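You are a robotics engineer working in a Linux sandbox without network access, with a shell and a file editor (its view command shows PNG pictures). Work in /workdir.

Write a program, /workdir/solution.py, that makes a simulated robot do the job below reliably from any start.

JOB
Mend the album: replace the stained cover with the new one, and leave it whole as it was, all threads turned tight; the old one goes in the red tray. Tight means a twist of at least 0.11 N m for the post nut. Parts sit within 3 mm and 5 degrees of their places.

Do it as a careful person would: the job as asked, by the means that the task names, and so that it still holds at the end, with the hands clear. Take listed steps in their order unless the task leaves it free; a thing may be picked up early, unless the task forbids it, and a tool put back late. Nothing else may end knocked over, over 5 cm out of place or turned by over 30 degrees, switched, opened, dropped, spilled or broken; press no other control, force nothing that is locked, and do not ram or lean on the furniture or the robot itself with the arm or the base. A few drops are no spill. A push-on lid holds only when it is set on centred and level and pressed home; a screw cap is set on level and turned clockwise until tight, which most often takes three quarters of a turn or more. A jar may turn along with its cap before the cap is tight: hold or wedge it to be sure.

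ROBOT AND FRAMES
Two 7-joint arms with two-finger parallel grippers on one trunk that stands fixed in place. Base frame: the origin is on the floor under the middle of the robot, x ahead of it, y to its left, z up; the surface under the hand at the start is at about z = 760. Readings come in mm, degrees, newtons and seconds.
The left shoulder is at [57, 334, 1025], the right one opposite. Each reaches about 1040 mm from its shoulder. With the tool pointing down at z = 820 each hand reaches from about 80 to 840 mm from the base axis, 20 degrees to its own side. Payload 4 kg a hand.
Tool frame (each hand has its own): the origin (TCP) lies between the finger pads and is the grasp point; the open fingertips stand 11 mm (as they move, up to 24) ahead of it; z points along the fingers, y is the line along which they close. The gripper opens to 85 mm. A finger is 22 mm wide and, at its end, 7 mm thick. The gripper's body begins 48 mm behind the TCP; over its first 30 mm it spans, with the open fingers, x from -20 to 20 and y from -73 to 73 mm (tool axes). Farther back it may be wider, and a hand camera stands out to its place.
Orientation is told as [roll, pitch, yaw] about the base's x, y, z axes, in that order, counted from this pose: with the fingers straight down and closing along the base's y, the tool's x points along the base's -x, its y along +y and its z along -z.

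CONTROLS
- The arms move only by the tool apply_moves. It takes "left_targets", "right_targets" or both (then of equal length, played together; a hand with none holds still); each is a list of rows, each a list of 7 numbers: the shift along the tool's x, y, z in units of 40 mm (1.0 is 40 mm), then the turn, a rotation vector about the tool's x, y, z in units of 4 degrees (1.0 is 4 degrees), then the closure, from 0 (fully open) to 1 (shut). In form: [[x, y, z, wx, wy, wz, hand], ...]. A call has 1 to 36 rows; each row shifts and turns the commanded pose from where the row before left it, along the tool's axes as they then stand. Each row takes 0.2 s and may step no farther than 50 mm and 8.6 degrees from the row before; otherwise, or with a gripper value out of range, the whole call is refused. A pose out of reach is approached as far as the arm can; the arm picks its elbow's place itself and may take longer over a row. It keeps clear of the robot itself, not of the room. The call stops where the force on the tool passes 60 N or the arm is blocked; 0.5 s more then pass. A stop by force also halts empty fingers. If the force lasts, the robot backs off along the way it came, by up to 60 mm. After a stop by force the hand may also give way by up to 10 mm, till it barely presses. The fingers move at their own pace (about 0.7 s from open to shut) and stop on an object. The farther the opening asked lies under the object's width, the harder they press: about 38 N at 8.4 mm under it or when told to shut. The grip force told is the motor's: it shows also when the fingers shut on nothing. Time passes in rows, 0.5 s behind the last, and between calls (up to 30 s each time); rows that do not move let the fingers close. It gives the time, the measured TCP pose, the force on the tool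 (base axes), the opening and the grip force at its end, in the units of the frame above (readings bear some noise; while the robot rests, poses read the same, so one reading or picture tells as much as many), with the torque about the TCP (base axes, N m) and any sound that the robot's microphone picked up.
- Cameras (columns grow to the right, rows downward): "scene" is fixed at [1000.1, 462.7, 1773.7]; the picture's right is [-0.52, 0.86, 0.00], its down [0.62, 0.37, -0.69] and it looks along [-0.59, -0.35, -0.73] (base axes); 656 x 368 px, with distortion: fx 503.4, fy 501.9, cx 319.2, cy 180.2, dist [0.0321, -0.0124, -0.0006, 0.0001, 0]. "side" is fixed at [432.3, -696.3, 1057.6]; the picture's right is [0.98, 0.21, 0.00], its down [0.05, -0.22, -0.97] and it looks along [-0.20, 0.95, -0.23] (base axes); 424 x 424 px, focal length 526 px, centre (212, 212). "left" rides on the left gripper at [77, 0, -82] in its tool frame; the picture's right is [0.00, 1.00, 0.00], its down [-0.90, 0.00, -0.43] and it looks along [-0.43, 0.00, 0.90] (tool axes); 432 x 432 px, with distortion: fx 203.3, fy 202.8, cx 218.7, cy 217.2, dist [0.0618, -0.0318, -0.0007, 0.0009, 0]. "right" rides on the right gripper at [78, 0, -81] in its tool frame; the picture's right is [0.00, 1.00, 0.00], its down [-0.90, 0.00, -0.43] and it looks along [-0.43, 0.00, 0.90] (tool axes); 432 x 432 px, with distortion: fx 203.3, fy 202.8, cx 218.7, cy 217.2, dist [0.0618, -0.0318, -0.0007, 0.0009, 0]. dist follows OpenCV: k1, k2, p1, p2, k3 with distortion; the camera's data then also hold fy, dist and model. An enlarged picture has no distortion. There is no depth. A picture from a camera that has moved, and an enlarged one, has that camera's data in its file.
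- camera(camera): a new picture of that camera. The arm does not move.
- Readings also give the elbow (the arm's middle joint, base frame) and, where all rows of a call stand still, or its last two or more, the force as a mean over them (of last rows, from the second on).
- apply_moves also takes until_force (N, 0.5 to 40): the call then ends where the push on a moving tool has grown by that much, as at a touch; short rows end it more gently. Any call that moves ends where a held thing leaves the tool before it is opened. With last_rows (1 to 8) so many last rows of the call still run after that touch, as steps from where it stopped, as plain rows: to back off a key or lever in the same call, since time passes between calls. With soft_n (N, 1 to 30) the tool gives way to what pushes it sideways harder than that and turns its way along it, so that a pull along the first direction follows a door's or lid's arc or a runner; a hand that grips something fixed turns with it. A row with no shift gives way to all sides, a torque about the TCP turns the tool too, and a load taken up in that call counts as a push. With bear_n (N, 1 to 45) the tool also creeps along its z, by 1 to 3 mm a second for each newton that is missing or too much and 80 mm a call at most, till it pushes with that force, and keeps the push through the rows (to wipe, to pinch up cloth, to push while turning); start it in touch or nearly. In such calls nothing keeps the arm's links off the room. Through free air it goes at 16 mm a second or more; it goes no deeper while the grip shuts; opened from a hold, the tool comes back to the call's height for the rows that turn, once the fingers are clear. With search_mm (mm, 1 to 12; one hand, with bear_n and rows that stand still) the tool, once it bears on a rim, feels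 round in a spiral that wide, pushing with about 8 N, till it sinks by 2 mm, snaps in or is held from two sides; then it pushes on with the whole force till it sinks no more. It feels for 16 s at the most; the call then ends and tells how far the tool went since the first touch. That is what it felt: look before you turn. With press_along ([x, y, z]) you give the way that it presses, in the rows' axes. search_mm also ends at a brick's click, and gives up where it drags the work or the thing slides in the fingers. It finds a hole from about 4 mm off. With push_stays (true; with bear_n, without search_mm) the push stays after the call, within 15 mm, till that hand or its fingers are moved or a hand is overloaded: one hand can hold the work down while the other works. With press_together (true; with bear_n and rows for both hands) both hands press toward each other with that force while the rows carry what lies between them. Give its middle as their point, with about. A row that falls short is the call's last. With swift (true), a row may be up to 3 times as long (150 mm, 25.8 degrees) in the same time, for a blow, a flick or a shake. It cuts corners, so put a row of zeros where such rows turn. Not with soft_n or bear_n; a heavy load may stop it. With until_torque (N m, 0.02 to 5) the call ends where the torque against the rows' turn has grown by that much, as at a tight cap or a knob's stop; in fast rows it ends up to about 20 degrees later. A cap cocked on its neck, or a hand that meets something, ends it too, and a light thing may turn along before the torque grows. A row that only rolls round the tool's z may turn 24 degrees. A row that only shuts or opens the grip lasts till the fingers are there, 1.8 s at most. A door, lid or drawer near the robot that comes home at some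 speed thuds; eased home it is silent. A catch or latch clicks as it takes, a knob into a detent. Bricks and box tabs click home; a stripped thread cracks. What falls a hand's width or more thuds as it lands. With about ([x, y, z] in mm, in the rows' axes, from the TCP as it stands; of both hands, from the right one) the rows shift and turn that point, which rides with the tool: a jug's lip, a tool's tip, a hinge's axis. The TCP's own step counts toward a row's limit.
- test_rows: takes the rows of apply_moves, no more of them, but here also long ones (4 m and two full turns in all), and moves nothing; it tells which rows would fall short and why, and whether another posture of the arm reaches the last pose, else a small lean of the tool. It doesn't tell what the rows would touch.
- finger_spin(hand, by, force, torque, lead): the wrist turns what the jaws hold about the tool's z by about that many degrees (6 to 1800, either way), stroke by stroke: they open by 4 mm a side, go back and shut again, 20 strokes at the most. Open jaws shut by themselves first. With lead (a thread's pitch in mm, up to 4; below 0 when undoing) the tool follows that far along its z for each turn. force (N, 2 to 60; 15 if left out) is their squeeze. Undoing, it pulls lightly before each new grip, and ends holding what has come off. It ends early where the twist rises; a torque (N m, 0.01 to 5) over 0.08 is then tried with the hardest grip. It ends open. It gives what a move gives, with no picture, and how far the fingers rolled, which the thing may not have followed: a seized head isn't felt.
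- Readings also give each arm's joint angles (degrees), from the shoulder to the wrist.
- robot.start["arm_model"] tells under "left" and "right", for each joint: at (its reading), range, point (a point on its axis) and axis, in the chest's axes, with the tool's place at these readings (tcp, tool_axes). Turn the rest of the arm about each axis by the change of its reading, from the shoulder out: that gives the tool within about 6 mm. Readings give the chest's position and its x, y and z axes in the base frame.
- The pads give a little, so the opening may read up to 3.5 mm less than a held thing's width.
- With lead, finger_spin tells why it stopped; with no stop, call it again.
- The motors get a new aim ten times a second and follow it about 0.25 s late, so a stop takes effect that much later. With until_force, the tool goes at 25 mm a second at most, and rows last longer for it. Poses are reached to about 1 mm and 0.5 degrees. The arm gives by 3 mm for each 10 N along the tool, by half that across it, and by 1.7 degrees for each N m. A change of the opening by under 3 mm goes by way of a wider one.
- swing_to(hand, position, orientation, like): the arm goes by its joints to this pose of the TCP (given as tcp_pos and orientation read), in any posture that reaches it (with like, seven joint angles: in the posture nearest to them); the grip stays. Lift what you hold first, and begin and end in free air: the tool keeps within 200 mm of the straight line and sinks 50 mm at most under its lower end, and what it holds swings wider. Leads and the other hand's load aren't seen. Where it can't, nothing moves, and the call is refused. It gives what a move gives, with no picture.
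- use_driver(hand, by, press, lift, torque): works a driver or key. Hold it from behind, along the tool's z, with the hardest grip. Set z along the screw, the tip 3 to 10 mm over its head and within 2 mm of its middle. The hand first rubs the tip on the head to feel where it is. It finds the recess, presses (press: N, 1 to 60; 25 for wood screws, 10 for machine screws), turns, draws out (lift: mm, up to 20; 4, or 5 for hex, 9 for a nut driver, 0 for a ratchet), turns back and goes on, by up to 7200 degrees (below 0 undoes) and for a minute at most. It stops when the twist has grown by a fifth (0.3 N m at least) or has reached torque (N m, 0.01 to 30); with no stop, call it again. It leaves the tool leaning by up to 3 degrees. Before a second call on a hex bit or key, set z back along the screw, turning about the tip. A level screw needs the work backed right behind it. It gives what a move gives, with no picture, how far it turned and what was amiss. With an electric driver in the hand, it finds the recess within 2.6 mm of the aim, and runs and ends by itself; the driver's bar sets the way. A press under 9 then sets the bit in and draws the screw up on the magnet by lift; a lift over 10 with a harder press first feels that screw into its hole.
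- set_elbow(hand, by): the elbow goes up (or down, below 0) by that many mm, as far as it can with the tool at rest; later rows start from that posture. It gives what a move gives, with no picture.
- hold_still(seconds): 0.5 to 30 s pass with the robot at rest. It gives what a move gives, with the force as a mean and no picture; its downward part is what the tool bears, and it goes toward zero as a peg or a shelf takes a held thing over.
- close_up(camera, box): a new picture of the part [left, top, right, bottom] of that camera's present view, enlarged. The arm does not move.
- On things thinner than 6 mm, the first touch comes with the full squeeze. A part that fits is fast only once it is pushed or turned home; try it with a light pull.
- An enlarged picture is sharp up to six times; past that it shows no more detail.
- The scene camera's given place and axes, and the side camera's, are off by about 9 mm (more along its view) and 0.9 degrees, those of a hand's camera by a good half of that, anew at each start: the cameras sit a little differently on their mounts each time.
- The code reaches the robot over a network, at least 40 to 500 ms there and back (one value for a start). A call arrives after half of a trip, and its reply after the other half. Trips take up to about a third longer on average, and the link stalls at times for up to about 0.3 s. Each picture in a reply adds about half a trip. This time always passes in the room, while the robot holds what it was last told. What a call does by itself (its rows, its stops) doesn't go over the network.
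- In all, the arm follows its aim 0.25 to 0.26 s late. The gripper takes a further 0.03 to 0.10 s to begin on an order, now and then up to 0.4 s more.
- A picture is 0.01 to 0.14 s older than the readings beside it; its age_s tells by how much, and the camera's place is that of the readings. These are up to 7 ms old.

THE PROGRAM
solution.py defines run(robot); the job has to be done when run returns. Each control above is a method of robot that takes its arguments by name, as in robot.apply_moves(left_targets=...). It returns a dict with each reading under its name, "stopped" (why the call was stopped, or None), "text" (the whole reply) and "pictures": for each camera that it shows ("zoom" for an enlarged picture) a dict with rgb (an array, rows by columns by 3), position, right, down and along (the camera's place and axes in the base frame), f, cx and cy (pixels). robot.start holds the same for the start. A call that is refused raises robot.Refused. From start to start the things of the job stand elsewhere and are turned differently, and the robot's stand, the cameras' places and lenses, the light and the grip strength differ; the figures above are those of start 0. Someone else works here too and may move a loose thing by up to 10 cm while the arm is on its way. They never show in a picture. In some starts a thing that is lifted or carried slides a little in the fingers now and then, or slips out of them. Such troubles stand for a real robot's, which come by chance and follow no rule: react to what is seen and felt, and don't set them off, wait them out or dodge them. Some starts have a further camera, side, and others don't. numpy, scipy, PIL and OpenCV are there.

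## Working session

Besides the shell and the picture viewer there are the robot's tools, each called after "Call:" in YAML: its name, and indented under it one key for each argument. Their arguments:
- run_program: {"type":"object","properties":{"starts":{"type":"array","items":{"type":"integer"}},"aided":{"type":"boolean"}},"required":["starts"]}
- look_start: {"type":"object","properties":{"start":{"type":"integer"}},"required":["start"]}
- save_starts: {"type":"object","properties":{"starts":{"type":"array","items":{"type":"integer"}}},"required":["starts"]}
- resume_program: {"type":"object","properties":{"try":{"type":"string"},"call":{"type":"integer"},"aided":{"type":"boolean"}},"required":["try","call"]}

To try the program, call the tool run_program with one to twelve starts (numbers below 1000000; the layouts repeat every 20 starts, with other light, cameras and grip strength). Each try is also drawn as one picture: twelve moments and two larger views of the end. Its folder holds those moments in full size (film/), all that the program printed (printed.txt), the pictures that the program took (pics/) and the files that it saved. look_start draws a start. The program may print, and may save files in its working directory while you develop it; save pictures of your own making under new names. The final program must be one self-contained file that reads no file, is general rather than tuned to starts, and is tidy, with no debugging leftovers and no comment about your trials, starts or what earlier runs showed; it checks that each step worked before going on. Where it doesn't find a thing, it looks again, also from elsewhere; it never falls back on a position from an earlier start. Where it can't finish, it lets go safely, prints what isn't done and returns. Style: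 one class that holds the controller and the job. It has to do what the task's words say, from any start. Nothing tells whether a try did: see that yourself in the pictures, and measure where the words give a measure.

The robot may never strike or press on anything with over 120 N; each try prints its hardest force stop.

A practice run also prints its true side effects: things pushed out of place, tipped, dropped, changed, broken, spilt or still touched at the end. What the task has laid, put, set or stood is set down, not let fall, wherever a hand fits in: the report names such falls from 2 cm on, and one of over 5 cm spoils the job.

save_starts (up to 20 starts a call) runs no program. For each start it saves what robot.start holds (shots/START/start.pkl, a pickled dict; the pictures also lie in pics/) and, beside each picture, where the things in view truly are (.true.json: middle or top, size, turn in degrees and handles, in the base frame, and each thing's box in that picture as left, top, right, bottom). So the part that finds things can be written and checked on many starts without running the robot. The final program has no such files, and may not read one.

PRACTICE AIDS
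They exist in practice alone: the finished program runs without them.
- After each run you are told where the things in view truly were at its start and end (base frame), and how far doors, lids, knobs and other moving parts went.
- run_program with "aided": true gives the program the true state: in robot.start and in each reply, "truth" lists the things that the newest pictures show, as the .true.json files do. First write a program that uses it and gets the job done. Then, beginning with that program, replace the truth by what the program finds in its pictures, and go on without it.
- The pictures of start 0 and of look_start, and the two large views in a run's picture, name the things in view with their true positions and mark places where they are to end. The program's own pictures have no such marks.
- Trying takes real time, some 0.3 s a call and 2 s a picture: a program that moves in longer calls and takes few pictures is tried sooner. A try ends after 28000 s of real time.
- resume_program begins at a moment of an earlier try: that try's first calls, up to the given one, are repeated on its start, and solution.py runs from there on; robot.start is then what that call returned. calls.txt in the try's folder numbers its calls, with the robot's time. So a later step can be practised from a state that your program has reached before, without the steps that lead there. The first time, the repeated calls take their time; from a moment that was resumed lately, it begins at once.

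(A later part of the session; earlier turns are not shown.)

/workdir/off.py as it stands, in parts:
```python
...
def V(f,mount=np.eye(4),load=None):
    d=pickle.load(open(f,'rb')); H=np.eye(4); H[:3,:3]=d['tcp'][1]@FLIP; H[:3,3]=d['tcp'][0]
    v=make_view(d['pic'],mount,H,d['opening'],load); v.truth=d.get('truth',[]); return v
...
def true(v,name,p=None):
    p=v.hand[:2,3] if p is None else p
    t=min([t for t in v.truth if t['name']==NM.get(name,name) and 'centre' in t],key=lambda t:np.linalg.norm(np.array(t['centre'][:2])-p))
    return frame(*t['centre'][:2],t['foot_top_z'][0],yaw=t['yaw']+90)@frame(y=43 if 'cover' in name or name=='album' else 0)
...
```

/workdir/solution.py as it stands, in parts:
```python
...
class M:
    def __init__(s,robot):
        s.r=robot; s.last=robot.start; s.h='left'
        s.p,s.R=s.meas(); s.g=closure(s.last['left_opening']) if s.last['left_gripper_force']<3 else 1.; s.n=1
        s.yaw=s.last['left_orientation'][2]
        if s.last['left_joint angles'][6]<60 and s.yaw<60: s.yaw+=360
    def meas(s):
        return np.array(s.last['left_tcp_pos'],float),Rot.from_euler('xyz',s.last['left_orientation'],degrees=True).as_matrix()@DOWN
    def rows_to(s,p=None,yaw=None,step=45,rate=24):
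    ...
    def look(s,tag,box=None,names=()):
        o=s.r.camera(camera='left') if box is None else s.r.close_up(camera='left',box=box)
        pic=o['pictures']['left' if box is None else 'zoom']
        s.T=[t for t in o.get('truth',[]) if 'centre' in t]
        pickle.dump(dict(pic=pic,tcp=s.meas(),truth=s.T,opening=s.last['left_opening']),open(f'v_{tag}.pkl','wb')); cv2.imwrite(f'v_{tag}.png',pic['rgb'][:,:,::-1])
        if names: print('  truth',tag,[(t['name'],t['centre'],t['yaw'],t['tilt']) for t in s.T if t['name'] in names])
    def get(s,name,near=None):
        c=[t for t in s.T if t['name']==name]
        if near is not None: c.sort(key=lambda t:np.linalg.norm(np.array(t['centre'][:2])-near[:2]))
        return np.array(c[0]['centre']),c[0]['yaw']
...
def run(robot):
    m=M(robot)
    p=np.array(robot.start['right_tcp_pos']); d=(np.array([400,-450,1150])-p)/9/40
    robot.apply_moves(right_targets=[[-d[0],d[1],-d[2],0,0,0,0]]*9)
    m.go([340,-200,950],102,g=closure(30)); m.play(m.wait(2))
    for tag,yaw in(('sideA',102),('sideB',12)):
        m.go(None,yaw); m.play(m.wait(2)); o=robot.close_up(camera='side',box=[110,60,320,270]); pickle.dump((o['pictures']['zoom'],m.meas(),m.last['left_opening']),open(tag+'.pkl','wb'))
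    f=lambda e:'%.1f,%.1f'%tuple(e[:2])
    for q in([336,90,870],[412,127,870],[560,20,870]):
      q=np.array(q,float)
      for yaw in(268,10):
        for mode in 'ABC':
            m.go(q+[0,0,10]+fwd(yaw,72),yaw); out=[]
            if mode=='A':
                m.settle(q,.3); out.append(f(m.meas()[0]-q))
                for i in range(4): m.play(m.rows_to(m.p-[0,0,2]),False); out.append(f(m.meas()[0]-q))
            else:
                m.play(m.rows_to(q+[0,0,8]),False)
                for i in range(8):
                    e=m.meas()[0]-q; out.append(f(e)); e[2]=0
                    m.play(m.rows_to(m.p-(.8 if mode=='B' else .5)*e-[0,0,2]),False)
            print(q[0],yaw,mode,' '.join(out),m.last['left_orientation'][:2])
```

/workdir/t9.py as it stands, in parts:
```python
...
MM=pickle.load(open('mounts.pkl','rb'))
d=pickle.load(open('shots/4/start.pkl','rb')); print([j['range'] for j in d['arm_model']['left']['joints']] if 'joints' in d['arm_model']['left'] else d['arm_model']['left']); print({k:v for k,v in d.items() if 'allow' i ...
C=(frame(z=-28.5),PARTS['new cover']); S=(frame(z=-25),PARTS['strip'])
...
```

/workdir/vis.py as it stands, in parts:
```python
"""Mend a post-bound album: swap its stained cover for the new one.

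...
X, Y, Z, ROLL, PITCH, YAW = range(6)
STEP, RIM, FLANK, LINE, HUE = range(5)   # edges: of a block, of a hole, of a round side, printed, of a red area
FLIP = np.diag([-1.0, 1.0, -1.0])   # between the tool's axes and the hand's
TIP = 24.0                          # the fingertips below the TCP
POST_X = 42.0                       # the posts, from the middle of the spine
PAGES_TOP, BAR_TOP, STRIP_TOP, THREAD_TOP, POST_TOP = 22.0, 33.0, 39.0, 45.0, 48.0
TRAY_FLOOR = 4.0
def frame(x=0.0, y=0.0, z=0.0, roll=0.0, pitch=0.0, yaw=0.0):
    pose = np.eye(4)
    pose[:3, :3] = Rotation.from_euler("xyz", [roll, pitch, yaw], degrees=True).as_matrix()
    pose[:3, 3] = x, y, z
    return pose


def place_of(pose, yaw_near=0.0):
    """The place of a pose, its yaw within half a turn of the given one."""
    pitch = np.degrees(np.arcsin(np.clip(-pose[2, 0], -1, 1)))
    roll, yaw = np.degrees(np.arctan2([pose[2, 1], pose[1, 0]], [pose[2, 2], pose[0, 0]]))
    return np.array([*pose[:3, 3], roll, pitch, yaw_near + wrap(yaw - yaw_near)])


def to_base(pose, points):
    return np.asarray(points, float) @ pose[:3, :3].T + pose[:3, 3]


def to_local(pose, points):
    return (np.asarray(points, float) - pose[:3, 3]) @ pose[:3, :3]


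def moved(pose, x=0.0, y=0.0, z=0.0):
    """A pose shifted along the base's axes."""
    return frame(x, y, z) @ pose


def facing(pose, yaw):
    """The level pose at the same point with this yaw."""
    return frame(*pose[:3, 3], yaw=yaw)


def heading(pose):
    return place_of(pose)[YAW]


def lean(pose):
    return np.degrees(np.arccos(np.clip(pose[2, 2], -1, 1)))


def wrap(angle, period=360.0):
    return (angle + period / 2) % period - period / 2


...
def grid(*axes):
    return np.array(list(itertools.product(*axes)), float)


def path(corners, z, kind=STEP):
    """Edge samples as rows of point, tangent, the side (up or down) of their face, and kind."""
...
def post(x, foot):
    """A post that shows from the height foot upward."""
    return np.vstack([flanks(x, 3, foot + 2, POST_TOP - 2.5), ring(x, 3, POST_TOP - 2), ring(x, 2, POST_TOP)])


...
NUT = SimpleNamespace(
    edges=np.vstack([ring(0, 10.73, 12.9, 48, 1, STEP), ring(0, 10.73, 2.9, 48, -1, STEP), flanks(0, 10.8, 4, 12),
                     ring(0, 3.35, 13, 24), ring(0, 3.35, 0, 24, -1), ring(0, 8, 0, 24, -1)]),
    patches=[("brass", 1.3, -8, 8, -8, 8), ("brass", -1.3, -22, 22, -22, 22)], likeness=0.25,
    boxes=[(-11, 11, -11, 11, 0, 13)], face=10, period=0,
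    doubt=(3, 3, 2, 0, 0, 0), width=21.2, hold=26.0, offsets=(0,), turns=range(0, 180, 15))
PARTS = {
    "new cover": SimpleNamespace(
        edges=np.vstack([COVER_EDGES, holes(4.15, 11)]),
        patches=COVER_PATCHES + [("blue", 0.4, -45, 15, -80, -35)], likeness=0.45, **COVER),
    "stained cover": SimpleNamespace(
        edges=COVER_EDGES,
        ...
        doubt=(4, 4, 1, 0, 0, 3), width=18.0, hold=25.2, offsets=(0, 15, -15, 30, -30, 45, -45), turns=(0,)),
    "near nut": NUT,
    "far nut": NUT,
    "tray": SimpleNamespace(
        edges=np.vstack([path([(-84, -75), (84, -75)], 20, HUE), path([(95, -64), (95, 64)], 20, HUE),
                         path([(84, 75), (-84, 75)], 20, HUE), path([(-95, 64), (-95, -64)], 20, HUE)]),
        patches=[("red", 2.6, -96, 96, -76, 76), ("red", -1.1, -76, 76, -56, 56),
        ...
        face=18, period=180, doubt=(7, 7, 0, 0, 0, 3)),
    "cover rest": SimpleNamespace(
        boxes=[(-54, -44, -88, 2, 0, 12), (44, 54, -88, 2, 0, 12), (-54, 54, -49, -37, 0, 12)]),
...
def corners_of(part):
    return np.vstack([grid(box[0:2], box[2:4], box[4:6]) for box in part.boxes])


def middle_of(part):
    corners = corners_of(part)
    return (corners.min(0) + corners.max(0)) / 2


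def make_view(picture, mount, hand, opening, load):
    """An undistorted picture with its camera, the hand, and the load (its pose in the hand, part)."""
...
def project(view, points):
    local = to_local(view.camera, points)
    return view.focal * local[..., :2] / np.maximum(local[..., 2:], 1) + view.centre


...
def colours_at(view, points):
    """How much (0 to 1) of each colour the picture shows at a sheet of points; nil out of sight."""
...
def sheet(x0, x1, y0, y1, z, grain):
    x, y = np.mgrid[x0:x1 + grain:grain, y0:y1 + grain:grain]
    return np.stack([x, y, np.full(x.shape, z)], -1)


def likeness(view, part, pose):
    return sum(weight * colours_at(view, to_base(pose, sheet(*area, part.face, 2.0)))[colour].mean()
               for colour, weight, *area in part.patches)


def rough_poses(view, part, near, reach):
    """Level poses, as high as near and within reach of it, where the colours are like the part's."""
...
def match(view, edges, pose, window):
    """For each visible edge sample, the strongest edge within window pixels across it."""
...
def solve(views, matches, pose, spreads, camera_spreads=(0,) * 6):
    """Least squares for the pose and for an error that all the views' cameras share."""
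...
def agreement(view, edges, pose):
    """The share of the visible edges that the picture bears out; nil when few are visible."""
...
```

```bash
cd /workdir && python3 - <<'E'
s=open('vis.py').read()
a='''path([(-84, -75), (84, -75)], 20, HUE), path([(95, -64), (95, 64)], 20, HUE),
                         path([(84, 75), (-84, 75)], 20, HUE), path([(-95, 64), (-95, -64)], 20, HUE)])'''
b='''path([(-84, -77), (84, -77)], 20, HUE), path([(97, -64), (97, 64)], 20, HUE),
                         path([(84, 77), (-84, 77)], 20, HUE), path([(-97, 64), (-97, -64)], 20, HUE)])'''
assert a in s; open('vis.py','w').write(s.replace(a,b))
E
python3 t9.py | grep tray
cat > job.py <<'E'


TABLE_GUESS = 760.0
SHOULDER, REACH = np.array([57.0, 334.0]), 700.0
OUTLOOKS = [(450, 50), (420, 230), (420, -130), (560, 100), (330, 20)]
STROKE_CW, STROKE_CCW = -20.0, 268.0   # the yaws between which the wrist turns a nut
TIGHT = 0.18                           # N m, with a margin over the twist that the job asks for
TRIES = 6
SEATS = {"album": frame(), "stained cover": frame(z=PAGES_TOP), "new cover": frame(z=PAGES_TOP),
         "strip": frame(z=BAR_TOP), "near nut": frame(-POST_X, 0, STRIP_TOP), "far nut": frame(POST_X, 0, STRIP_TOP)}
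IN_TRAY = frame(0, 33, TRAY_FLOOR)


def finger_points(opening):
    """Points, in the hand's frame, that fill the two fingers."""
    gap = opening / 2
    return np.array([[x, side * (gap + share * (7 if height < 7 else 10.5 + 0.43 * height)), height - TIP]
                     for x, side, share, height in grid(np.linspace(-11, 11, 5), (-1, 1), np.linspace(0, 1, 5),
                                                        (0, 7, 14, 21, 28, 35, 45))])


class AlbumMender:
    """The controller and the job. A step that goes wrong raises RuntimeError and is tried afresh."""

    def __init__(self, robot):
        self.robot = robot
        self.table = TABLE_GUESS
        self.front = 0.0        # the table is trusted to be there from this x on
        self.poses = {}         # where each part was last known to be
        self.homes = {}         # where a part in the hand can be set down
        self.top = "stained cover"   # the layer by which the album is recognised
        self.load, self.in_hand = None, None
        self.closure = 0.0
        self.read(robot.start)
        self.mount = np.eye(4)  # how the camera truly sits, against what it reports
        self.lens = make_view(robot.start["pictures"]["left"], self.mount, self.hand, 0, None)
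        self.eye = np.linalg.inv(self.hand) @ self.lens.camera

    # ----- moving -----

    def read(self, reply):
        self.reply = reply
        self.hand = frame(*reply["left_tcp_pos"], *reply["left_orientation"])
        self.aim = place_of(self.hand, 170 - reply["left_joint angles"][6])
        if self.load:
            self.poses[self.load] = self.hand @ self.in_hand

    def rows_to(self, place, step=30.0):
        """Rows from the aim to a place, which becomes the aim."""
        change = place - self.aim
        count = int(np.ceil(max(np.linalg.norm(change[:3]) / step, abs(change[3:]).sum() / 8.2, 1e-9)))
        rows = []
        for _ in range(count):
            move = np.linalg.inv(frame(*self.aim)) @ frame(*(self.aim + change / count))
            self.aim = self.aim + change / count
            turn = Rotation.from_matrix(move[:3, :3]).as_rotvec(degrees=True)
            rows.append([*(FLIP @ move[:3, 3] / 40), *(FLIP @ turn / 4), self.closure])
        return rows

    def rows_up(self, by, step=30.0):
        return self.rows_to(self.aim + [0, 0, by, 0, 0, 0], step)

    def pause(self, count):
        return [[0, 0, 0, 0, 0, 0, self.closure]] * count

    def play(self, rows, **options):
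        """Play rows; tell whether they ended at a touch or twist that the options were set for."""
        for first in range(0, len(rows), 36):
            self.read(self.robot.apply_moves(left_targets=np.array(rows[first:first + 36]).tolist(), **options))
            stopped = self.reply["stopped"]
            if self.load and ("left the tool" in str(stopped)
                              or self.reply["left_opening"] < PARTS[self.load].width - 6):
                name, self.load = self.load, None
                raise RuntimeError(f"the {name} slipped out of the fingers")
            if stopped and ("until_force" in options or "until_torque" in options):
                return True
            if stopped:
                raise RuntimeError(stopped)
        return False

    def set_opening(self, opening):
        """Move the fingers to an opening; 0 is the full grip."""
        self.closure = float(np.clip(0.99 - opening / 88.5, 0, 1)) if opening else 1.0
        self.play(self.pause(1))

    def twist(self, yaw, rate=24.0, **options):
        """Roll the hand about its own axis to a yaw, by rate degrees a row."""
        turn = yaw - self.aim[YAW]
        count = int(abs(turn) / rate) + 1
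        return self.play([[0, 0, 0, 0, 0, -turn / count / 4, self.closure]] * count, **options)

    def safe_height(self):
        """The TCP's height at which the hand and its load pass over everything."""
        if not self.load:
            return self.table + 100
        lowest = to_base(self.poses[self.load], corners_of(PARTS[self.load]))[:, Z].min()
        return self.table + POST_TOP + 10 + self.hand[Z, 3] - lowest

    def travel(self, target):
        """Go to a pose by way of the safe height; below that height, feel the way."""
        place, safe = place_of(target, 135), self.safe_height()
        above = place.copy()
        above[Z] = max(place[Z], safe)
        rows = self.rows_up(safe - self.aim[Z], 15) if self.aim[Z] < safe - 1 else []
        self.play(rows + self.rows_to(above) + self.pause(2))
        if place[Z] < safe - 1 and self.play(self.rows_to(place, 5) + self.pause(1), until_force=4):
            raise RuntimeError("something is in the hand's way")

    def settle(self, target, tolerance):
        """Correct the hand's pose until the fingertips are within tolerance of their aim."""
        for _ in range(10):
            error = place_of(target, self.aim[YAW]) - self.aim
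            miss = to_base(target, [0, 0, -TIP]) - to_base(self.hand, [0, 0, -TIP])
            if np.linalg.norm(miss[:2]) < tolerance and abs(miss[Z]) < 0.8 and abs(error[3:]).max() < 0.4:
                return
            error[3:] *= abs(error[3:]) > 0.25
            self.play(self.rows_to(self.aim + error * (0.7 if np.linalg.norm(miss) < 1.5 else 1)) + self.pause(1))
        if np.linalg.norm(miss) > 2:
            raise RuntimeError("the hand does not reach its place")

    def feel_down(self, depth, slow):
        """Go straight down, the last part slowly; tell whether that ended at a touch."""
        fast = self.rows_up(slow - depth, 5) if depth > slow else []
        return self.play(fast + self.rows_up(-min(depth, slow), 2), until_force=2.5)

    def release(self, name):
        """Open the fingers just clear of a part and lift them off it."""
        self.load = None
        self.set_opening(PARTS[name].width + 8)
        self.play(self.rows_up(max(self.safe_height() - self.aim[Z], 0), 15) + self.pause(1))

    # ----- seeing -----

    def look(self, points=None):
        """A view from where the hand is, enlarged to hold the points."""
        size = len(self.lens.rgb)
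        side, corner = size, np.zeros(2)
        if points is not None:
            self.lens.camera = self.hand @ self.eye @ self.mount
            pixels = project(self.lens, points).clip(0, size)
            side = int(np.clip(np.ptp(pixels, axis=0).max() + 24, size / 6, size))
            corner = np.clip((pixels.min(0) + pixels.max(0) - side) / 2, 0, size - side)
        left, top = corner.astype(int).tolist()
        self.read(self.robot.close_up(camera="left", box=[left, top, left + side, top + side]))
        load = (self.in_hand, PARTS[self.load]) if self.load else None
        return make_view(self.reply["pictures"]["zoom"], self.mount, self.hand, self.reply["left_opening"], load)

    def look_at(self, name, pose):
        return self.look(to_base(pose, corners_of(PARTS[name])))

    def stand_over(self, point, yaw, height=0.0, aside=0.0):
        """Bring the camera above a point, the TCP at a height over the table or else at the safe one."""
        z = max(self.table + height, self.safe_height())
        ahead = -self.eye[X, 3] - 0.2 * (z + self.eye[Z, 3] - point[Z])
        offset = to_base(frame(*point, yaw=yaw), [ahead, aside, 0])[:2] - SHOULDER
        offset *= min(1, np.sqrt(REACH ** 2 - (z - self.table) ** 2) / np.linalg.norm(offset))
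        self.travel(frame(*(SHOULDER + offset), z, yaw=yaw))

    def stand_over_part(self, name, pose, height=0.0, aside=0.0):
        yaw = self.aim[YAW] if PARTS[name] is NUT else heading(pose)
        self.stand_over(to_base(pose, middle_of(PARTS[name])), yaw, height, aside)

    def survey(self, x, y):
        """A view of the table from high up."""
        if not self.load:
            self.set_opening(85)
        self.travel(frame(x, y, self.table + 320))
        return self.look()

    def recognise(self, name):
        """Whether a picture from here shows the part about where it should be; if so, note its pose."""
        part = PARTS[name]
        pose, agreed = fit([self.look_at(name, self.poses[name])], part.edges, self.poses[name], part.doubt)
        if agreed > 0.65:
            self.poses[name] = pose
        return agreed > 0.65

    def sightings(self, name):
        """Rough poses of a part, from one outlook after another."""
        last = self.poses.get(name)
        for x, y in OUTLOOKS:
            near, reach = ((x, y), 330) if last is None else (last[:2, 3], 200)
            poses = rough_poses(self.survey(x, y), PARTS[name], frame(*near, self.table + 10), reach)
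            yield from [pose for pose in poses if np.linalg.norm(pose[:2, 3] - SHOULDER) < REACH + 60][:2]

    def examine(self, name, guess):
        """Whether two close views show the part near a guess, however it lies; if so, note its pose."""
        part, views = PARTS[name], []
        if not self.load:
            self.set_opening(85)
        guess = frame(*guess[:2, 3], self.table, yaw=heading(guess))
        region = to_base(guess, corners_of(part) + np.sign(corners_of(part) - middle_of(part)) * [50, 50, 0])
        for aside in (-95, -25) if self.load else (-35, 35):
            self.stand_over_part(name, guess, 150, aside)
            views.append(self.look(region))
        grounded = name in ("album", "tray")
        spreads = np.add(part.doubt, 0 if grounded else (1, 1, 5, 6, 6, 0))
        found = [fit(views, part.edges, pose, spreads)
                 for height in ([0] if grounded else [2, 14, 26, 38])
                 for pose in rough_poses(views[0], part, moved(guess, z=height), 110)[:2]]
        others = [pose[:3, 3] for other, pose in self.poses.items() if other != name]
        found = [result for result in found if all(np.linalg.norm(result[0][:3, 3] - point) > 8 for point in others)]
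        pose, agreed = max(found, key=lambda result: result[1], default=(None, 0))
        if agreed < 0.55:
            return False
        level, level_agreed = fit(views, part.edges, facing(pose, heading(pose)), part.doubt)
        pose = level if level_agreed > agreed - 0.05 else pose
        if part.period == 180 and abs(wrap(heading(pose) - heading(self.poses.get(name, frame())))) > 90:
            pose = pose @ frame(yaw=180)
        self.poses[name] = pose
        return True

    def find(self, name):
        """Look for a part where it should be, then round about there, then all over the table."""
        if name in self.poses:
            self.stand_over_part(name, self.poses[name])
            if self.recognise(name):
                return
            print(f"The {name} is not where it was; looking for it.")
            if self.examine(name, self.poses[name]):
                return
        if not any(self.examine(name, guess) for guess in self.sightings(name)):
            raise RuntimeError(f"the {name} is nowhere to be seen")

    def on_album(self, name):
        """Whether the part was last seen with the posts through it."""
        holes_at = [[0, 0, 0]] if PARTS[name] is NUT else [[-POST_X, 0, 0], [POST_X, 0, 0]]
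        off = to_local(self.poses["album"] @ SEATS[name], to_base(self.poses[name], holes_at)) - holes_at
        return bool(np.all(abs(off - [0, 0, 3]) < [5, 5, 6]))

    def move_album(self, pose):
        """Note a new pose of the album, and with it of the strip and nuts that ride on it."""
        album = frame(*pose[:2, 3], self.table, yaw=heading(pose))
        for name in ("strip", "near nut", "far nut"):
            if name not in self.poses:
                self.poses[name] = album @ SEATS[name]
            elif self.on_album(name):
                self.poses[name] = album @ np.linalg.inv(self.poses["album"]) @ self.poses[name]
        self.poses["album"], self.poses[self.top] = album, album @ SEATS[self.top]

    def find_album(self):
        album = self.poses["album"]
        self.find(self.top)
        seen, self.poses["album"] = self.poses[self.top], album
        self.move_album(seen)

    def sight_posts(self, pose, offsets, foot):
        """The exact pose of posts at these offsets from a pose on the table, showing from foot up."""
        edges = np.vstack([post(x, foot) for x in offsets])
        spreads = (1.5, 1.5, 0, 0, 0, 1.5 if len(offsets) > 1 else 0)
        pose, agreed = fit([self.look(to_base(pose, edges[:, :3]))], edges, pose, spreads)
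        if agreed < 0.55:
            raise RuntimeError("the posts do not show where they should be")
        return pose

    def sight_load(self):
        """See how the load lies in the fingers."""
        part = PARTS[self.load]
        view = self.look_at(self.load, self.poses[self.load])
        view.load = None
        spreads = np.array((2, 0.7, 1.5, 0, 0, 0) if part is NUT else (3, 1, 2, 2, 3, 1.5))
        for scale in (1, 3):
            pose, agreed = fit([view], part.edges, self.poses[self.load], scale * spreads)
            if agreed > 0.65:
                self.poses[self.load], self.in_hand = pose, np.linalg.inv(self.hand) @ pose
                return
        raise RuntimeError(f"the {self.load} lies askew in the fingers")

    def free_spot(self, name):
        """A pose on bare table near the album, with room for a part and the fingers round it."""
        grain, half = 4.0, 18
        points = sheet(self.front, 760, -400, 560, self.table, grain)
        bare = np.pad(colours_at(self.survey(*OUTLOOKS[0]), points)["bare"] > 0.5, 1)
        room = cv2.distanceTransform(bare.astype(np.uint8), cv2.DIST_L2, 5)[1:-1, 1:-1] * grain
        room[np.linalg.norm(points[..., :2] - SHOULDER, axis=-1) > REACH + 10] = 0
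        way = np.linalg.norm(points - self.poses["album"][:3, 3], axis=-1)
        length, width, _ = corners_of(PARTS[name]).max(0)
        options = []
        for yaw in range(-30, 150, 15):
            u, v, _ = np.moveaxis(abs(to_local(frame(yaw=yaw), sheet(-half, half, -half, half, 0, 1) * grain)), -1, 0)
            shape = ((u <= length) & (v <= width) | (u <= 12) & (v <= width + 20)).astype(np.uint8)
            margin = cv2.erode(room, shape, borderType=cv2.BORDER_CONSTANT, borderValue=0)
            score = np.where(margin > 0, np.minimum(margin, 18) - 0.04 * way, -np.inf)
            best = np.unravel_index(score.argmax(), score.shape)
            options.append((score[best], frame(*points[best], yaw=yaw)))
        score, pose = max(options, key=lambda option: option[0])
        if score == -np.inf:
            raise RuntimeError(f"there is no free place for the {name}")
        return pose

    # ----- handling -----

    def clearance(self, points, name):
        """How far to the side the points stay from all parts but one, and whether above the table."""
        gaps = [20.0 if points[:, Z].min() > self.table - 0.5 else -20.0]
        for other, pose in self.poses.items():
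            x, y, z = to_local(pose, points).T
            for x0, x1, y0, y1, _, top in PARTS[other].boxes if other != name else []:
                gaps += np.max([x0 - x, x - x1, y0 - y, y - y1], axis=0)[z < top - 0.5].tolist()
        return min(gaps)

    def best_grasp(self, name, pose):
        """The clearance, the part's pose as turned for it, and the hand's pose in the part."""
        part = PARTS[name]
        fingers = finger_points(part.width + 8)
        options = [(pose @ frame(yaw=turn), frame(offset, 0, part.hold)) for turn in part.turns for offset in part.offsets]
        return max([(min(self.clearance(to_base(turned @ grasp, fingers), name), 4), turned, grasp)
                    for turned, grasp in options], key=lambda option: option[0])

    def approach(self, name, grasp):
        """Bring the open fingers down round a part, looking once more from just above it."""
        self.set_opening(PARTS[name].width + 8)
        self.travel(moved(self.poses[name] @ grasp, z=18))
        if not self.recognise(name):
            raise RuntimeError(f"the {name} is no longer under the hand")
        target = self.poses[name] @ grasp
        self.settle(moved(target, z=15), 0.8)
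        if self.feel_down(self.aim[Z] - target[Z, 3], 8) and self.aim[Z] - target[Z, 3] > 2.5:
            raise RuntimeError(f"the fingers do not get down beside the {name}")

    def grip(self, name):
        self.set_opening(0)
        if abs(self.reply["left_opening"] - PARTS[name].width) > 2.5:
            raise RuntimeError(f"the fingers have not caught the {name}")

    def lift(self, name, in_hand):
        """Take the gripped part as the load and raise it slowly, as it may be on the posts."""
        self.load, self.in_hand = name, in_hand
        self.poses[name] = self.hand @ in_hand
        if name == self.top:
            self.top = "album"
        self.play(self.rows_up(max(self.safe_height() - self.aim[Z], 0), 7) + self.pause(1))

    def pick(self, name):
        _, self.poses[name], grasp = self.best_grasp(name, self.poses[name])
        self.approach(name, grasp)
        self.grip(name)
        in_hand = np.linalg.inv(self.hand) @ self.poses[name]
        self.lift(name, frame(in_hand[X, 3], 0, in_hand[Z, 3]))

    def set_down(self):
        """Lay the load at its home."""
        name = self.load
        target = self.homes[name] @ np.linalg.inv(self.in_hand)
        above = moved(target, z=POST_TOP + 10 + self.table - self.homes[name][Z, 3])
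        self.travel(above)
        self.settle(above, 1.5)
        self.feel_down(self.aim[Z] - target[Z, 3] + 6, 12)
        self.release(name)

    def let_go(self):
        """After trouble: set down what is held, at its home or else right here, and lift the hand."""
        for way in (self.set_down, self.set_down_here):
            try:
                if self.load:
                    way()
            except (RuntimeError, self.robot.Refused) as trouble:
                print(f"While setting down: {trouble}.")
        if self.closure == 1:
            self.load = None
            self.set_opening(self.reply["left_opening"] + 8)
        self.play(self.rows_up(max(self.safe_height() - self.aim[Z], 0), 10) + self.pause(1))

    def set_down_here(self):
        self.feel_down(self.aim[Z] - self.table - TIP, 60)
        self.release(self.load)

    def lower_on_posts(self, seat):
        """Bring the load's holes over the post tips and lower it until it touches or reaches its seat."""
        above = frame(*seat[:2, 3], self.table + POST_TOP + 3, yaw=heading(seat))
        self.travel(moved(above, z=7) @ np.linalg.inv(self.in_hand))
        self.sight_load()
        self.settle(above @ np.linalg.inv(self.in_hand), 0.3)
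        self.feel_down(self.poses[self.load][Z, 3] - seat[Z, 3] + 3, 40)

    def nut_height(self, name):
        return self.poses[name][Z, 3] - self.table

    def centre_on(self, name):
        """See the nut between the open fingers, and centre them on it."""
        if not self.recognise(name):
            raise RuntimeError(f"the {name} is no longer between the fingers")
        self.settle(moved(facing(self.poses[name], self.aim[YAW]), z=NUT.hold), 0.6)

    def is_threaded(self):
        """Whether a light pull on the gripped nut meets the album's weight; if so, ease it back."""
        self.play(self.rows_up(5, 2.5) + self.pause(6))
        threaded = self.reply["left_mean force"][Z] < -1.2
        if threaded:
            self.play(self.rows_up(-4.5, 1.5))
        return threaded

    def unscrew(self, name):
        """Turn a nut off its post, stroke by stroke, and lift it."""
        self.poses[name] = facing(self.poses[name], STROKE_CW)
        self.approach(name, frame(z=NUT.hold))
        for _ in range(14):
            self.centre_on(name)
            in_hand = frame(*to_local(self.hand, self.poses[name][:3, 3]) * [1, 0, 1])
            self.grip(name)
            if self.nut_height(name) < STRIP_TOP + 0.6:
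                self.twist(self.aim[YAW] + 30, 6, bear_n=9)
            self.twist(STROKE_CCW)
            if self.nut_height(name) > THREAD_TOP - 2 and not self.is_threaded():
                self.lift(name, in_hand)
                return
            self.set_opening(NUT.width + 8)
            self.twist(STROKE_CW)
        raise RuntimeError(f"the {name} does not come off")

    def start_nut(self, name):
        """Seat the held nut on its post and turn it onto the thread; tell whether it took."""
        self.find_album()
        spot = facing(self.poses["album"] @ frame(SEATS[name][X, 3]), STROKE_CCW - 60)
        self.stand_over(spot[:3, 3] + [0, 0, POST_TOP], STROKE_CCW - 60)
        self.lower_on_posts(moved(self.sight_posts(spot, [0], STRIP_TOP), z=THREAD_TOP))
        axis = (FLIP @ self.in_hand[:3, 3]).tolist()
        self.twist(STROKE_CCW, 6, bear_n=4, about=axis)
        if abs(self.nut_height(name) - THREAD_TOP) > 1:
            return False
        self.load = None
        self.twist(STROKE_CW, 8.2, bear_n=7, until_torque=0.2, about=axis)
        if self.is_threaded():
            self.set_opening(NUT.width + 8)
            self.twist(STROKE_CCW)
            return True
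        self.lift(name, self.in_hand)
        return False

    def holds_twist(self):
        """Whether two small further turns both meet the twist of a tight nut."""
        for _ in range(2):
            self.twist(self.aim[YAW] - 4, 2.5, bear_n=9)
            if self.reply["left_torque"][Z] < TIGHT:
                return False
        return True

    def tighten(self, name):
        """Turn a nut down, stroke by stroke, until it is tight; the push keeps the album from turning."""
        for _ in range(14):
            self.centre_on(name)
            rate = 24.0 if self.nut_height(name) > STRIP_TOP + 1.8 else 8.2
            self.grip(name)
            if self.twist(STROKE_CW, rate, bear_n=9, until_torque=0.22) and self.holds_twist():
                self.release(name)
                return
            self.set_opening(NUT.width + 8)
            self.twist(STROKE_CCW)
        raise RuntimeError(f"the {name} does not get tight")

    # ----- the steps of the job -----

    def park_right_hand(self):
        start = frame(*self.reply["right_tcp_pos"], *self.reply["right_orientation"])
        way = FLIP @ to_local(start, [400, -420, self.table + 320])
        count = int(np.linalg.norm(way) / 40) + 1
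        self.read(self.robot.apply_moves(right_targets=[[*(way / count / 40).tolist(), 0, 0, 0, 0]] * count))
        if self.reply["stopped"]:
            raise RuntimeError(self.reply["stopped"])

    def touch_table(self):
        spot = self.free_spot("near nut")
        self.set_opening(0)
        self.travel(moved(spot, z=140))
        if not self.feel_down(140 - TIP + 50, 62):
            raise RuntimeError("the table is not felt")
        self.play(self.pause(5), bear_n=3)
        self.table = self.hand[Z, 3] - TIP
        self.release("stained cover")

    def calibrate(self):
        """Learn how the camera sits from four views of the old cover; tell whether they agree."""
        part, pose, views = PARTS[self.top], self.poses[self.top], []
        self.set_opening(85)
        for turn, height, aside in ((0, 160, 50), (0, 120, -50), (100, 190, 0), (190, 130, 0)):
            self.stand_over(to_base(pose, middle_of(part)), heading(pose) + turn, height, aside)
            views.append(self.look(to_base(pose, corners_of(part) * [1.2, 1.2, 1])))
        seen = [fit([view], part.edges, pose, (8, 8, 10, 1, 1, 3))[0] for view in views]
        mount = self.mount
        for _ in range(3):
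            matches = [match(view, part.edges, shown, 2.5) for view, shown in zip(views, seen)]
            pose, error = solve(views, matches, pose, (20, 20, 0, 0, 0, 10), (8, 8, 8, 1, 1, 1))
            mount, seen = mount @ error, [pose] * len(views)
            for view in views:
                view.camera = view.camera @ error
        if min(agreement(view, part.edges, pose) for view in views) < 0.7 or likeness(views[0], part, pose) < part.likeness:
            return False
        self.mount = mount
        self.move_album(pose)
        return True

    def get_ready(self):
        """Find the album and the table's height, and learn how the camera sits."""
        self.park_right_hand()
        for guess in self.sightings(self.top):
            self.poses.clear()
            self.move_album(guess)
            self.front = to_base(guess, middle_of(PARTS["album"]))[X] - 60
            self.touch_table()
            self.move_album(guess)
            if self.calibrate():
                return
        raise RuntimeError("the album is nowhere to be seen")

    def find_supplies(self):
        self.find("tray")
        self.find("new cover")
        self.homes["new cover"] = self.poses["new cover"]
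        self.poses["cover rest"] = moved(self.poses["new cover"], z=-12)

    def take_off(self, name):
        """Take a nut or the strip off the posts and lay it on the table."""
        self.homes[name] = self.free_spot(name)
        self.find_album()
        self.find(name)
        if PARTS[name] is NUT and self.on_album(name):
            self.unscrew(name)
        else:
            self.pick(name)
        self.set_down()
        self.find(name)
        if self.poses[name][Z, 3] > self.table + 2.5 or lean(self.poses[name]) > 3:
            raise RuntimeError(f"the {name} does not lie on the table")

    def in_tray(self, name):
        x, y, z = abs(to_local(self.poses["tray"], to_base(self.poses[name], corners_of(PARTS[name])))).max(0)
        return x < 94 and y < 74 and z < TRAY_FLOOR + 14

    def discard(self, name):
        """See to it that the old cover lies in the tray."""
        self.find("tray")
        self.homes[name] = self.poses["tray"] @ IN_TRAY
        if self.top == name:
            self.find_album()
        else:
            self.find(name)
        if not self.in_tray(name):
            self.pick(name)
            self.find("tray")
            self.homes[name] = self.poses["tray"] @ IN_TRAY
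            self.sight_load()
            self.set_down()
            self.find(name)
        if not self.in_tray(name):
            raise RuntimeError(f"the {name} does not lie in the tray")

    def put_on(self, name):
        """Lay the new cover or the strip over the posts."""
        self.find(name)
        self.pick(name)
        foot = SEATS[name][Z, 3]
        for _ in range(3):
            self.find_album()
            self.move_album(self.sight_posts(self.poses["album"], [-POST_X, POST_X], foot))
            self.lower_on_posts(self.poses["album"] @ SEATS[name])
            self.play(self.pause(5), bear_n=3)
            if self.poses[name][Z, 3] < self.table + foot + 3:
                break
            self.lift(name, self.in_hand)
        else:
            raise RuntimeError(f"the {name} does not go over the posts")
        self.release(name)
        self.find(name)
        under = frame(*self.poses[name][:2, 3], self.table, yaw=heading(self.poses[name]))
        posts = self.sight_posts(under, [-POST_X, POST_X], foot + PARTS[name].boxes[-1][-1])
        self.top = "new cover"
        self.move_album(posts)

    def screw_on(self, name):
        """Put a nut on its post and turn it tight."""
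        self.find_album()
        self.find(name)
        if self.on_album(name):
            self.poses[name] = facing(self.poses[name], STROKE_CCW)
            self.approach(name, frame(z=NUT.hold))
        else:
            self.pick(name)
            if not any(self.start_nut(name) for _ in range(3)):
                raise RuntimeError(f"the {name} does not take the thread")
        self.tighten(name)
        self.find(name)
        if self.nut_height(name) > STRIP_TOP + 1.5:
            self.unscrew(name)
            raise RuntimeError(f"the {name} jammed before it was down")

    def check_album(self):
        self.find_album()
        for name in ("near nut", "far nut"):
            self.find(name)
            if not self.on_album(name):
                raise RuntimeError(f"the {name} is not on its post")

    def attempt(self, step):
        for _ in range(TRIES):
            try:
                step()
                return True
            except (RuntimeError, self.robot.Refused) as trouble:
                print(f"Trouble: {trouble}.")
                self.let_go()
        return False

    def mend(self):
        steps = [("find the album", self.get_ready),
                 ("find the tray and the new cover", self.find_supplies),
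                 ("take off the near nut", lambda: self.take_off("near nut")),
                 ("take off the far nut", lambda: self.take_off("far nut")),
                 ("take off the strip", lambda: self.take_off("strip")),
                 ("put the stained cover in the tray", lambda: self.discard("stained cover")),
                 ("put on the new cover", lambda: self.put_on("new cover")),
                 ("put on the strip", lambda: self.put_on("strip")),
                 ("tighten the near nut", lambda: self.screw_on("near nut")),
                 ("tighten the far nut", lambda: self.screw_on("far nut")),
                 ("check the tray", lambda: self.discard("stained cover")),
                 ("check the album", self.check_album)]
        try:
            while steps and self.attempt(steps[0][1]):
                steps.pop(0)
        finally:
            self.let_go()
            self.travel(frame(*OUTLOOKS[0], self.table + 300))
            print("Not done: " + "; ".join(title for title, _ in steps) + "." if steps else "The album is mended.")


def run(robot):
    AlbumMender(robot).mend()
E
cat > dev.py <<'E'


# ---- development wrapper (not part of the final program) ----
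import pickle, time, sys
np.set_printoptions(precision=1, suppress=True, linewidth=200)
_fit = fit
LOG = open("log.txt", "w")
def log(*a): print(*a, file=LOG, flush=True)
_print = print
def print(*a, **k):
    _print(*a, **k)
    if "file" not in k: log("##", *a)
NM = {"strip": "spine strip", "near nut": "post nut", "far nut": "post nut", "tray": "red tray"}
def fit(views, edges, pose, spreads):
    p, q = _fit(views, edges, pose, spreads); name = next((n for n, t in PARTS.items() if getattr(t, "edges", None) is edges), "posts")
    e = ""
    c = [t for t in views[-1].truth if t["name"] == NM.get(name, name) and "centre" in t]
    if c:
        mid = to_base(p, middle_of(PARTS[name])); t = min(c, key=lambda t: np.linalg.norm(np.array(t["centre"]) - mid))
        e = f"err {mid - t['centre']} yaw {wrap(heading(p) - t.get('yaw', 0) - 90):.1f} tilt {t.get('tilt')}"
    log(f"      fit v{[v.n for v in views]} {name} q={q:.2f} {place_of(p)} moved {place_of(np.linalg.inv(pose) @ p)} {e}")
    return p, q
class Dev(AlbumMender):
    n = 0; depth = 0; calls = 0
    def look(self, points=None):
        v = super().look(points); Dev.n += 1; v.n = Dev.n; v.truth = self.reply.get("truth", [])
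        pic = self.reply["pictures"]["zoom"]
        pickle.dump(dict(pic=pic, hand=self.hand, mount=self.mount, opening=v.opening, load=(self.in_hand, self.load), truth=v.truth, poses=dict(self.poses), table=self.table), open(f"v{v.n:03d}.pkl", "wb"))
        return v
    def play(self, rows, **o):
        try: return super().play(rows, **o)
        finally:
            r = self.reply; Dev.calls += 1
            if o or r["stopped"] or "reach" in r["text"] or "left_mean force" in r and len(rows) == 8:
                log(f"      play t={r['t']} {len(rows)} {({k: v for k, v in o.items() if k != 'about'})} {self.aim} F{r.get('left_mean force', r['left_contact_force'])} T{r['left_torque'][2]} op {r['left_opening']} {(r['stopped'] or '')[-50:]} {'REACH' if 'reach' in r['text'] else ''}")
    def settle(self, target, tol):
        c = Dev.calls; super().settle(target, tol)
        log(f"      settle {tol} n={Dev.calls - c} {np.round(place_of(target, self.aim[YAW]) - self.aim, 2).tolist()}")
def traced(name):
    f = getattr(Dev, name)
    def g(self, *a, **k):
        log("  " * Dev.depth + f"{name} {[x for x in a if isinstance(x, str)]} t={self.reply['t']}"); Dev.depth += 1
        try:
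            r = f(self, *a, **k)
            if r is not None and name != "best_grasp": log("  " * Dev.depth + f"{name} -> {place_of(r) if isinstance(r, np.ndarray) else r}")
            if name == "best_grasp": log("  " * Dev.depth + f"clearance {r[0]:.1f} {place_of(r[1] @ r[2])}")
            if name == "calibrate": log("table", self.table, "mount", place_of(self.mount))
            return r
        finally: Dev.depth -= 1
    setattr(Dev, name, g)
for _n in "get_ready touch_table calibrate find_supplies take_off discard put_on screw_on check_album unscrew start_nut tighten is_threaded pick set_down let_go free_spot examine best_grasp sight_load sight_posts lower_on_posts".split(): traced(_n)
def run(robot):
    t = time.time(); m = Dev(robot); m.mend(); print("robot time", m.reply["t"], "real", round(time.time() - t), "views", Dev.n, "calls", Dev.calls)
E
cat vis.py job.py dev.py > solution.py && python3 -c "import ast;ast.parse(open('solution.py').read())" && python3 - <<'E'
exec(open('/workdir/vis.py').read()+open('/workdir/job.py').read())
import pickle,glob
import off
ims=[]
class Rb: pass
for f in [r+'/v_over.pkl' for r in off.RUNS]+sorted(glob.glob('runs/008*/v_over.pkl'))[:7]:
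    v=off.V(f); rb=Rb(); rb.start=pickle.load(open('shots/0/start.pkl','rb')); m=AlbumMender(rb); m.survey=lambda x,y:v
    A=off.true(v,'album'); m.move_album(A); m.front=to_base(A,middle_of(PARTS['album']))[0]-60
    im=(v.rgb*255).astype('u1').copy()
    P=sheet(m.front,760,-400,560,760,12); b=colours_at(v,P)['bare']>.5
    for u in project(v,P[b]): cv2.circle(im,tuple(int(x) for x in u),1,(0,120,0),-1)
    for n in('near nut','far nut','strip'):
        p=m.free_spot(n); c=project(v,to_base(p,corners_of(PARTS[n])[[0,2,6,4]]))
        cv2.fillPoly(im,[c.astype(int)],(255,255,0)); cv2.fillPoly(v.rgb,[c.astype(int)],(1,1,0))
    ims.append(im[:300,:,::-1])
cv2.imwrite('t.png',np.vstack([np.hstack(ims[i:i+4]) for i in(0,4,8)]))
E
```

```text
014_start2 intray [([4.0, -11.8, -0.1], np.float64(0.51)), ([-3.6, -0.4, -0.1], np.float64(0.55))] wrong 0.51 
014_start2 o_tray [([0.4, -1.5, -0.3], np.float64(0.87)), ([3.5, -1.5, -0.2], np.float64(0.88))] wrong 0.85 
014_start4 intray [([-3.6, 0.7, -0.1], np.float64(0.64)), ([1.1, 0.6, -0.3], np.float64(0.49))] wrong 0.64 
014_start4 o_tray [([1.5, -0.8, -0.5], np.float64(0.9)), ([1.5, -0.8, -0.6], np.float64(0.89))] wrong 0.0 
014_start5 intray [([0.8, 0.2, 0.0], np.float64(0.63)), ([0.8, 0.2, 0.0], np.float64(0.63))] wrong 0.63 
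014_start5 o_tray [([0.2, -0.8, -0.3], np.float64(0.87)), ([0.2, -0.8, -0.3], np.float64(0.87))] wrong 0.81 
014_start6 intray [([-3.1, 1.0, -0.4], np.float64(0.63)), ([-0.1, 1.0, -0.4], np.float64(0.56))] wrong 0.63 
014_start6 o_tray [([4.7, -0.5, -0.8], np.float64(0.8)), ([-5.2, -2.4, -2.9], np.float64(0.0))] wrong 0.0 
```

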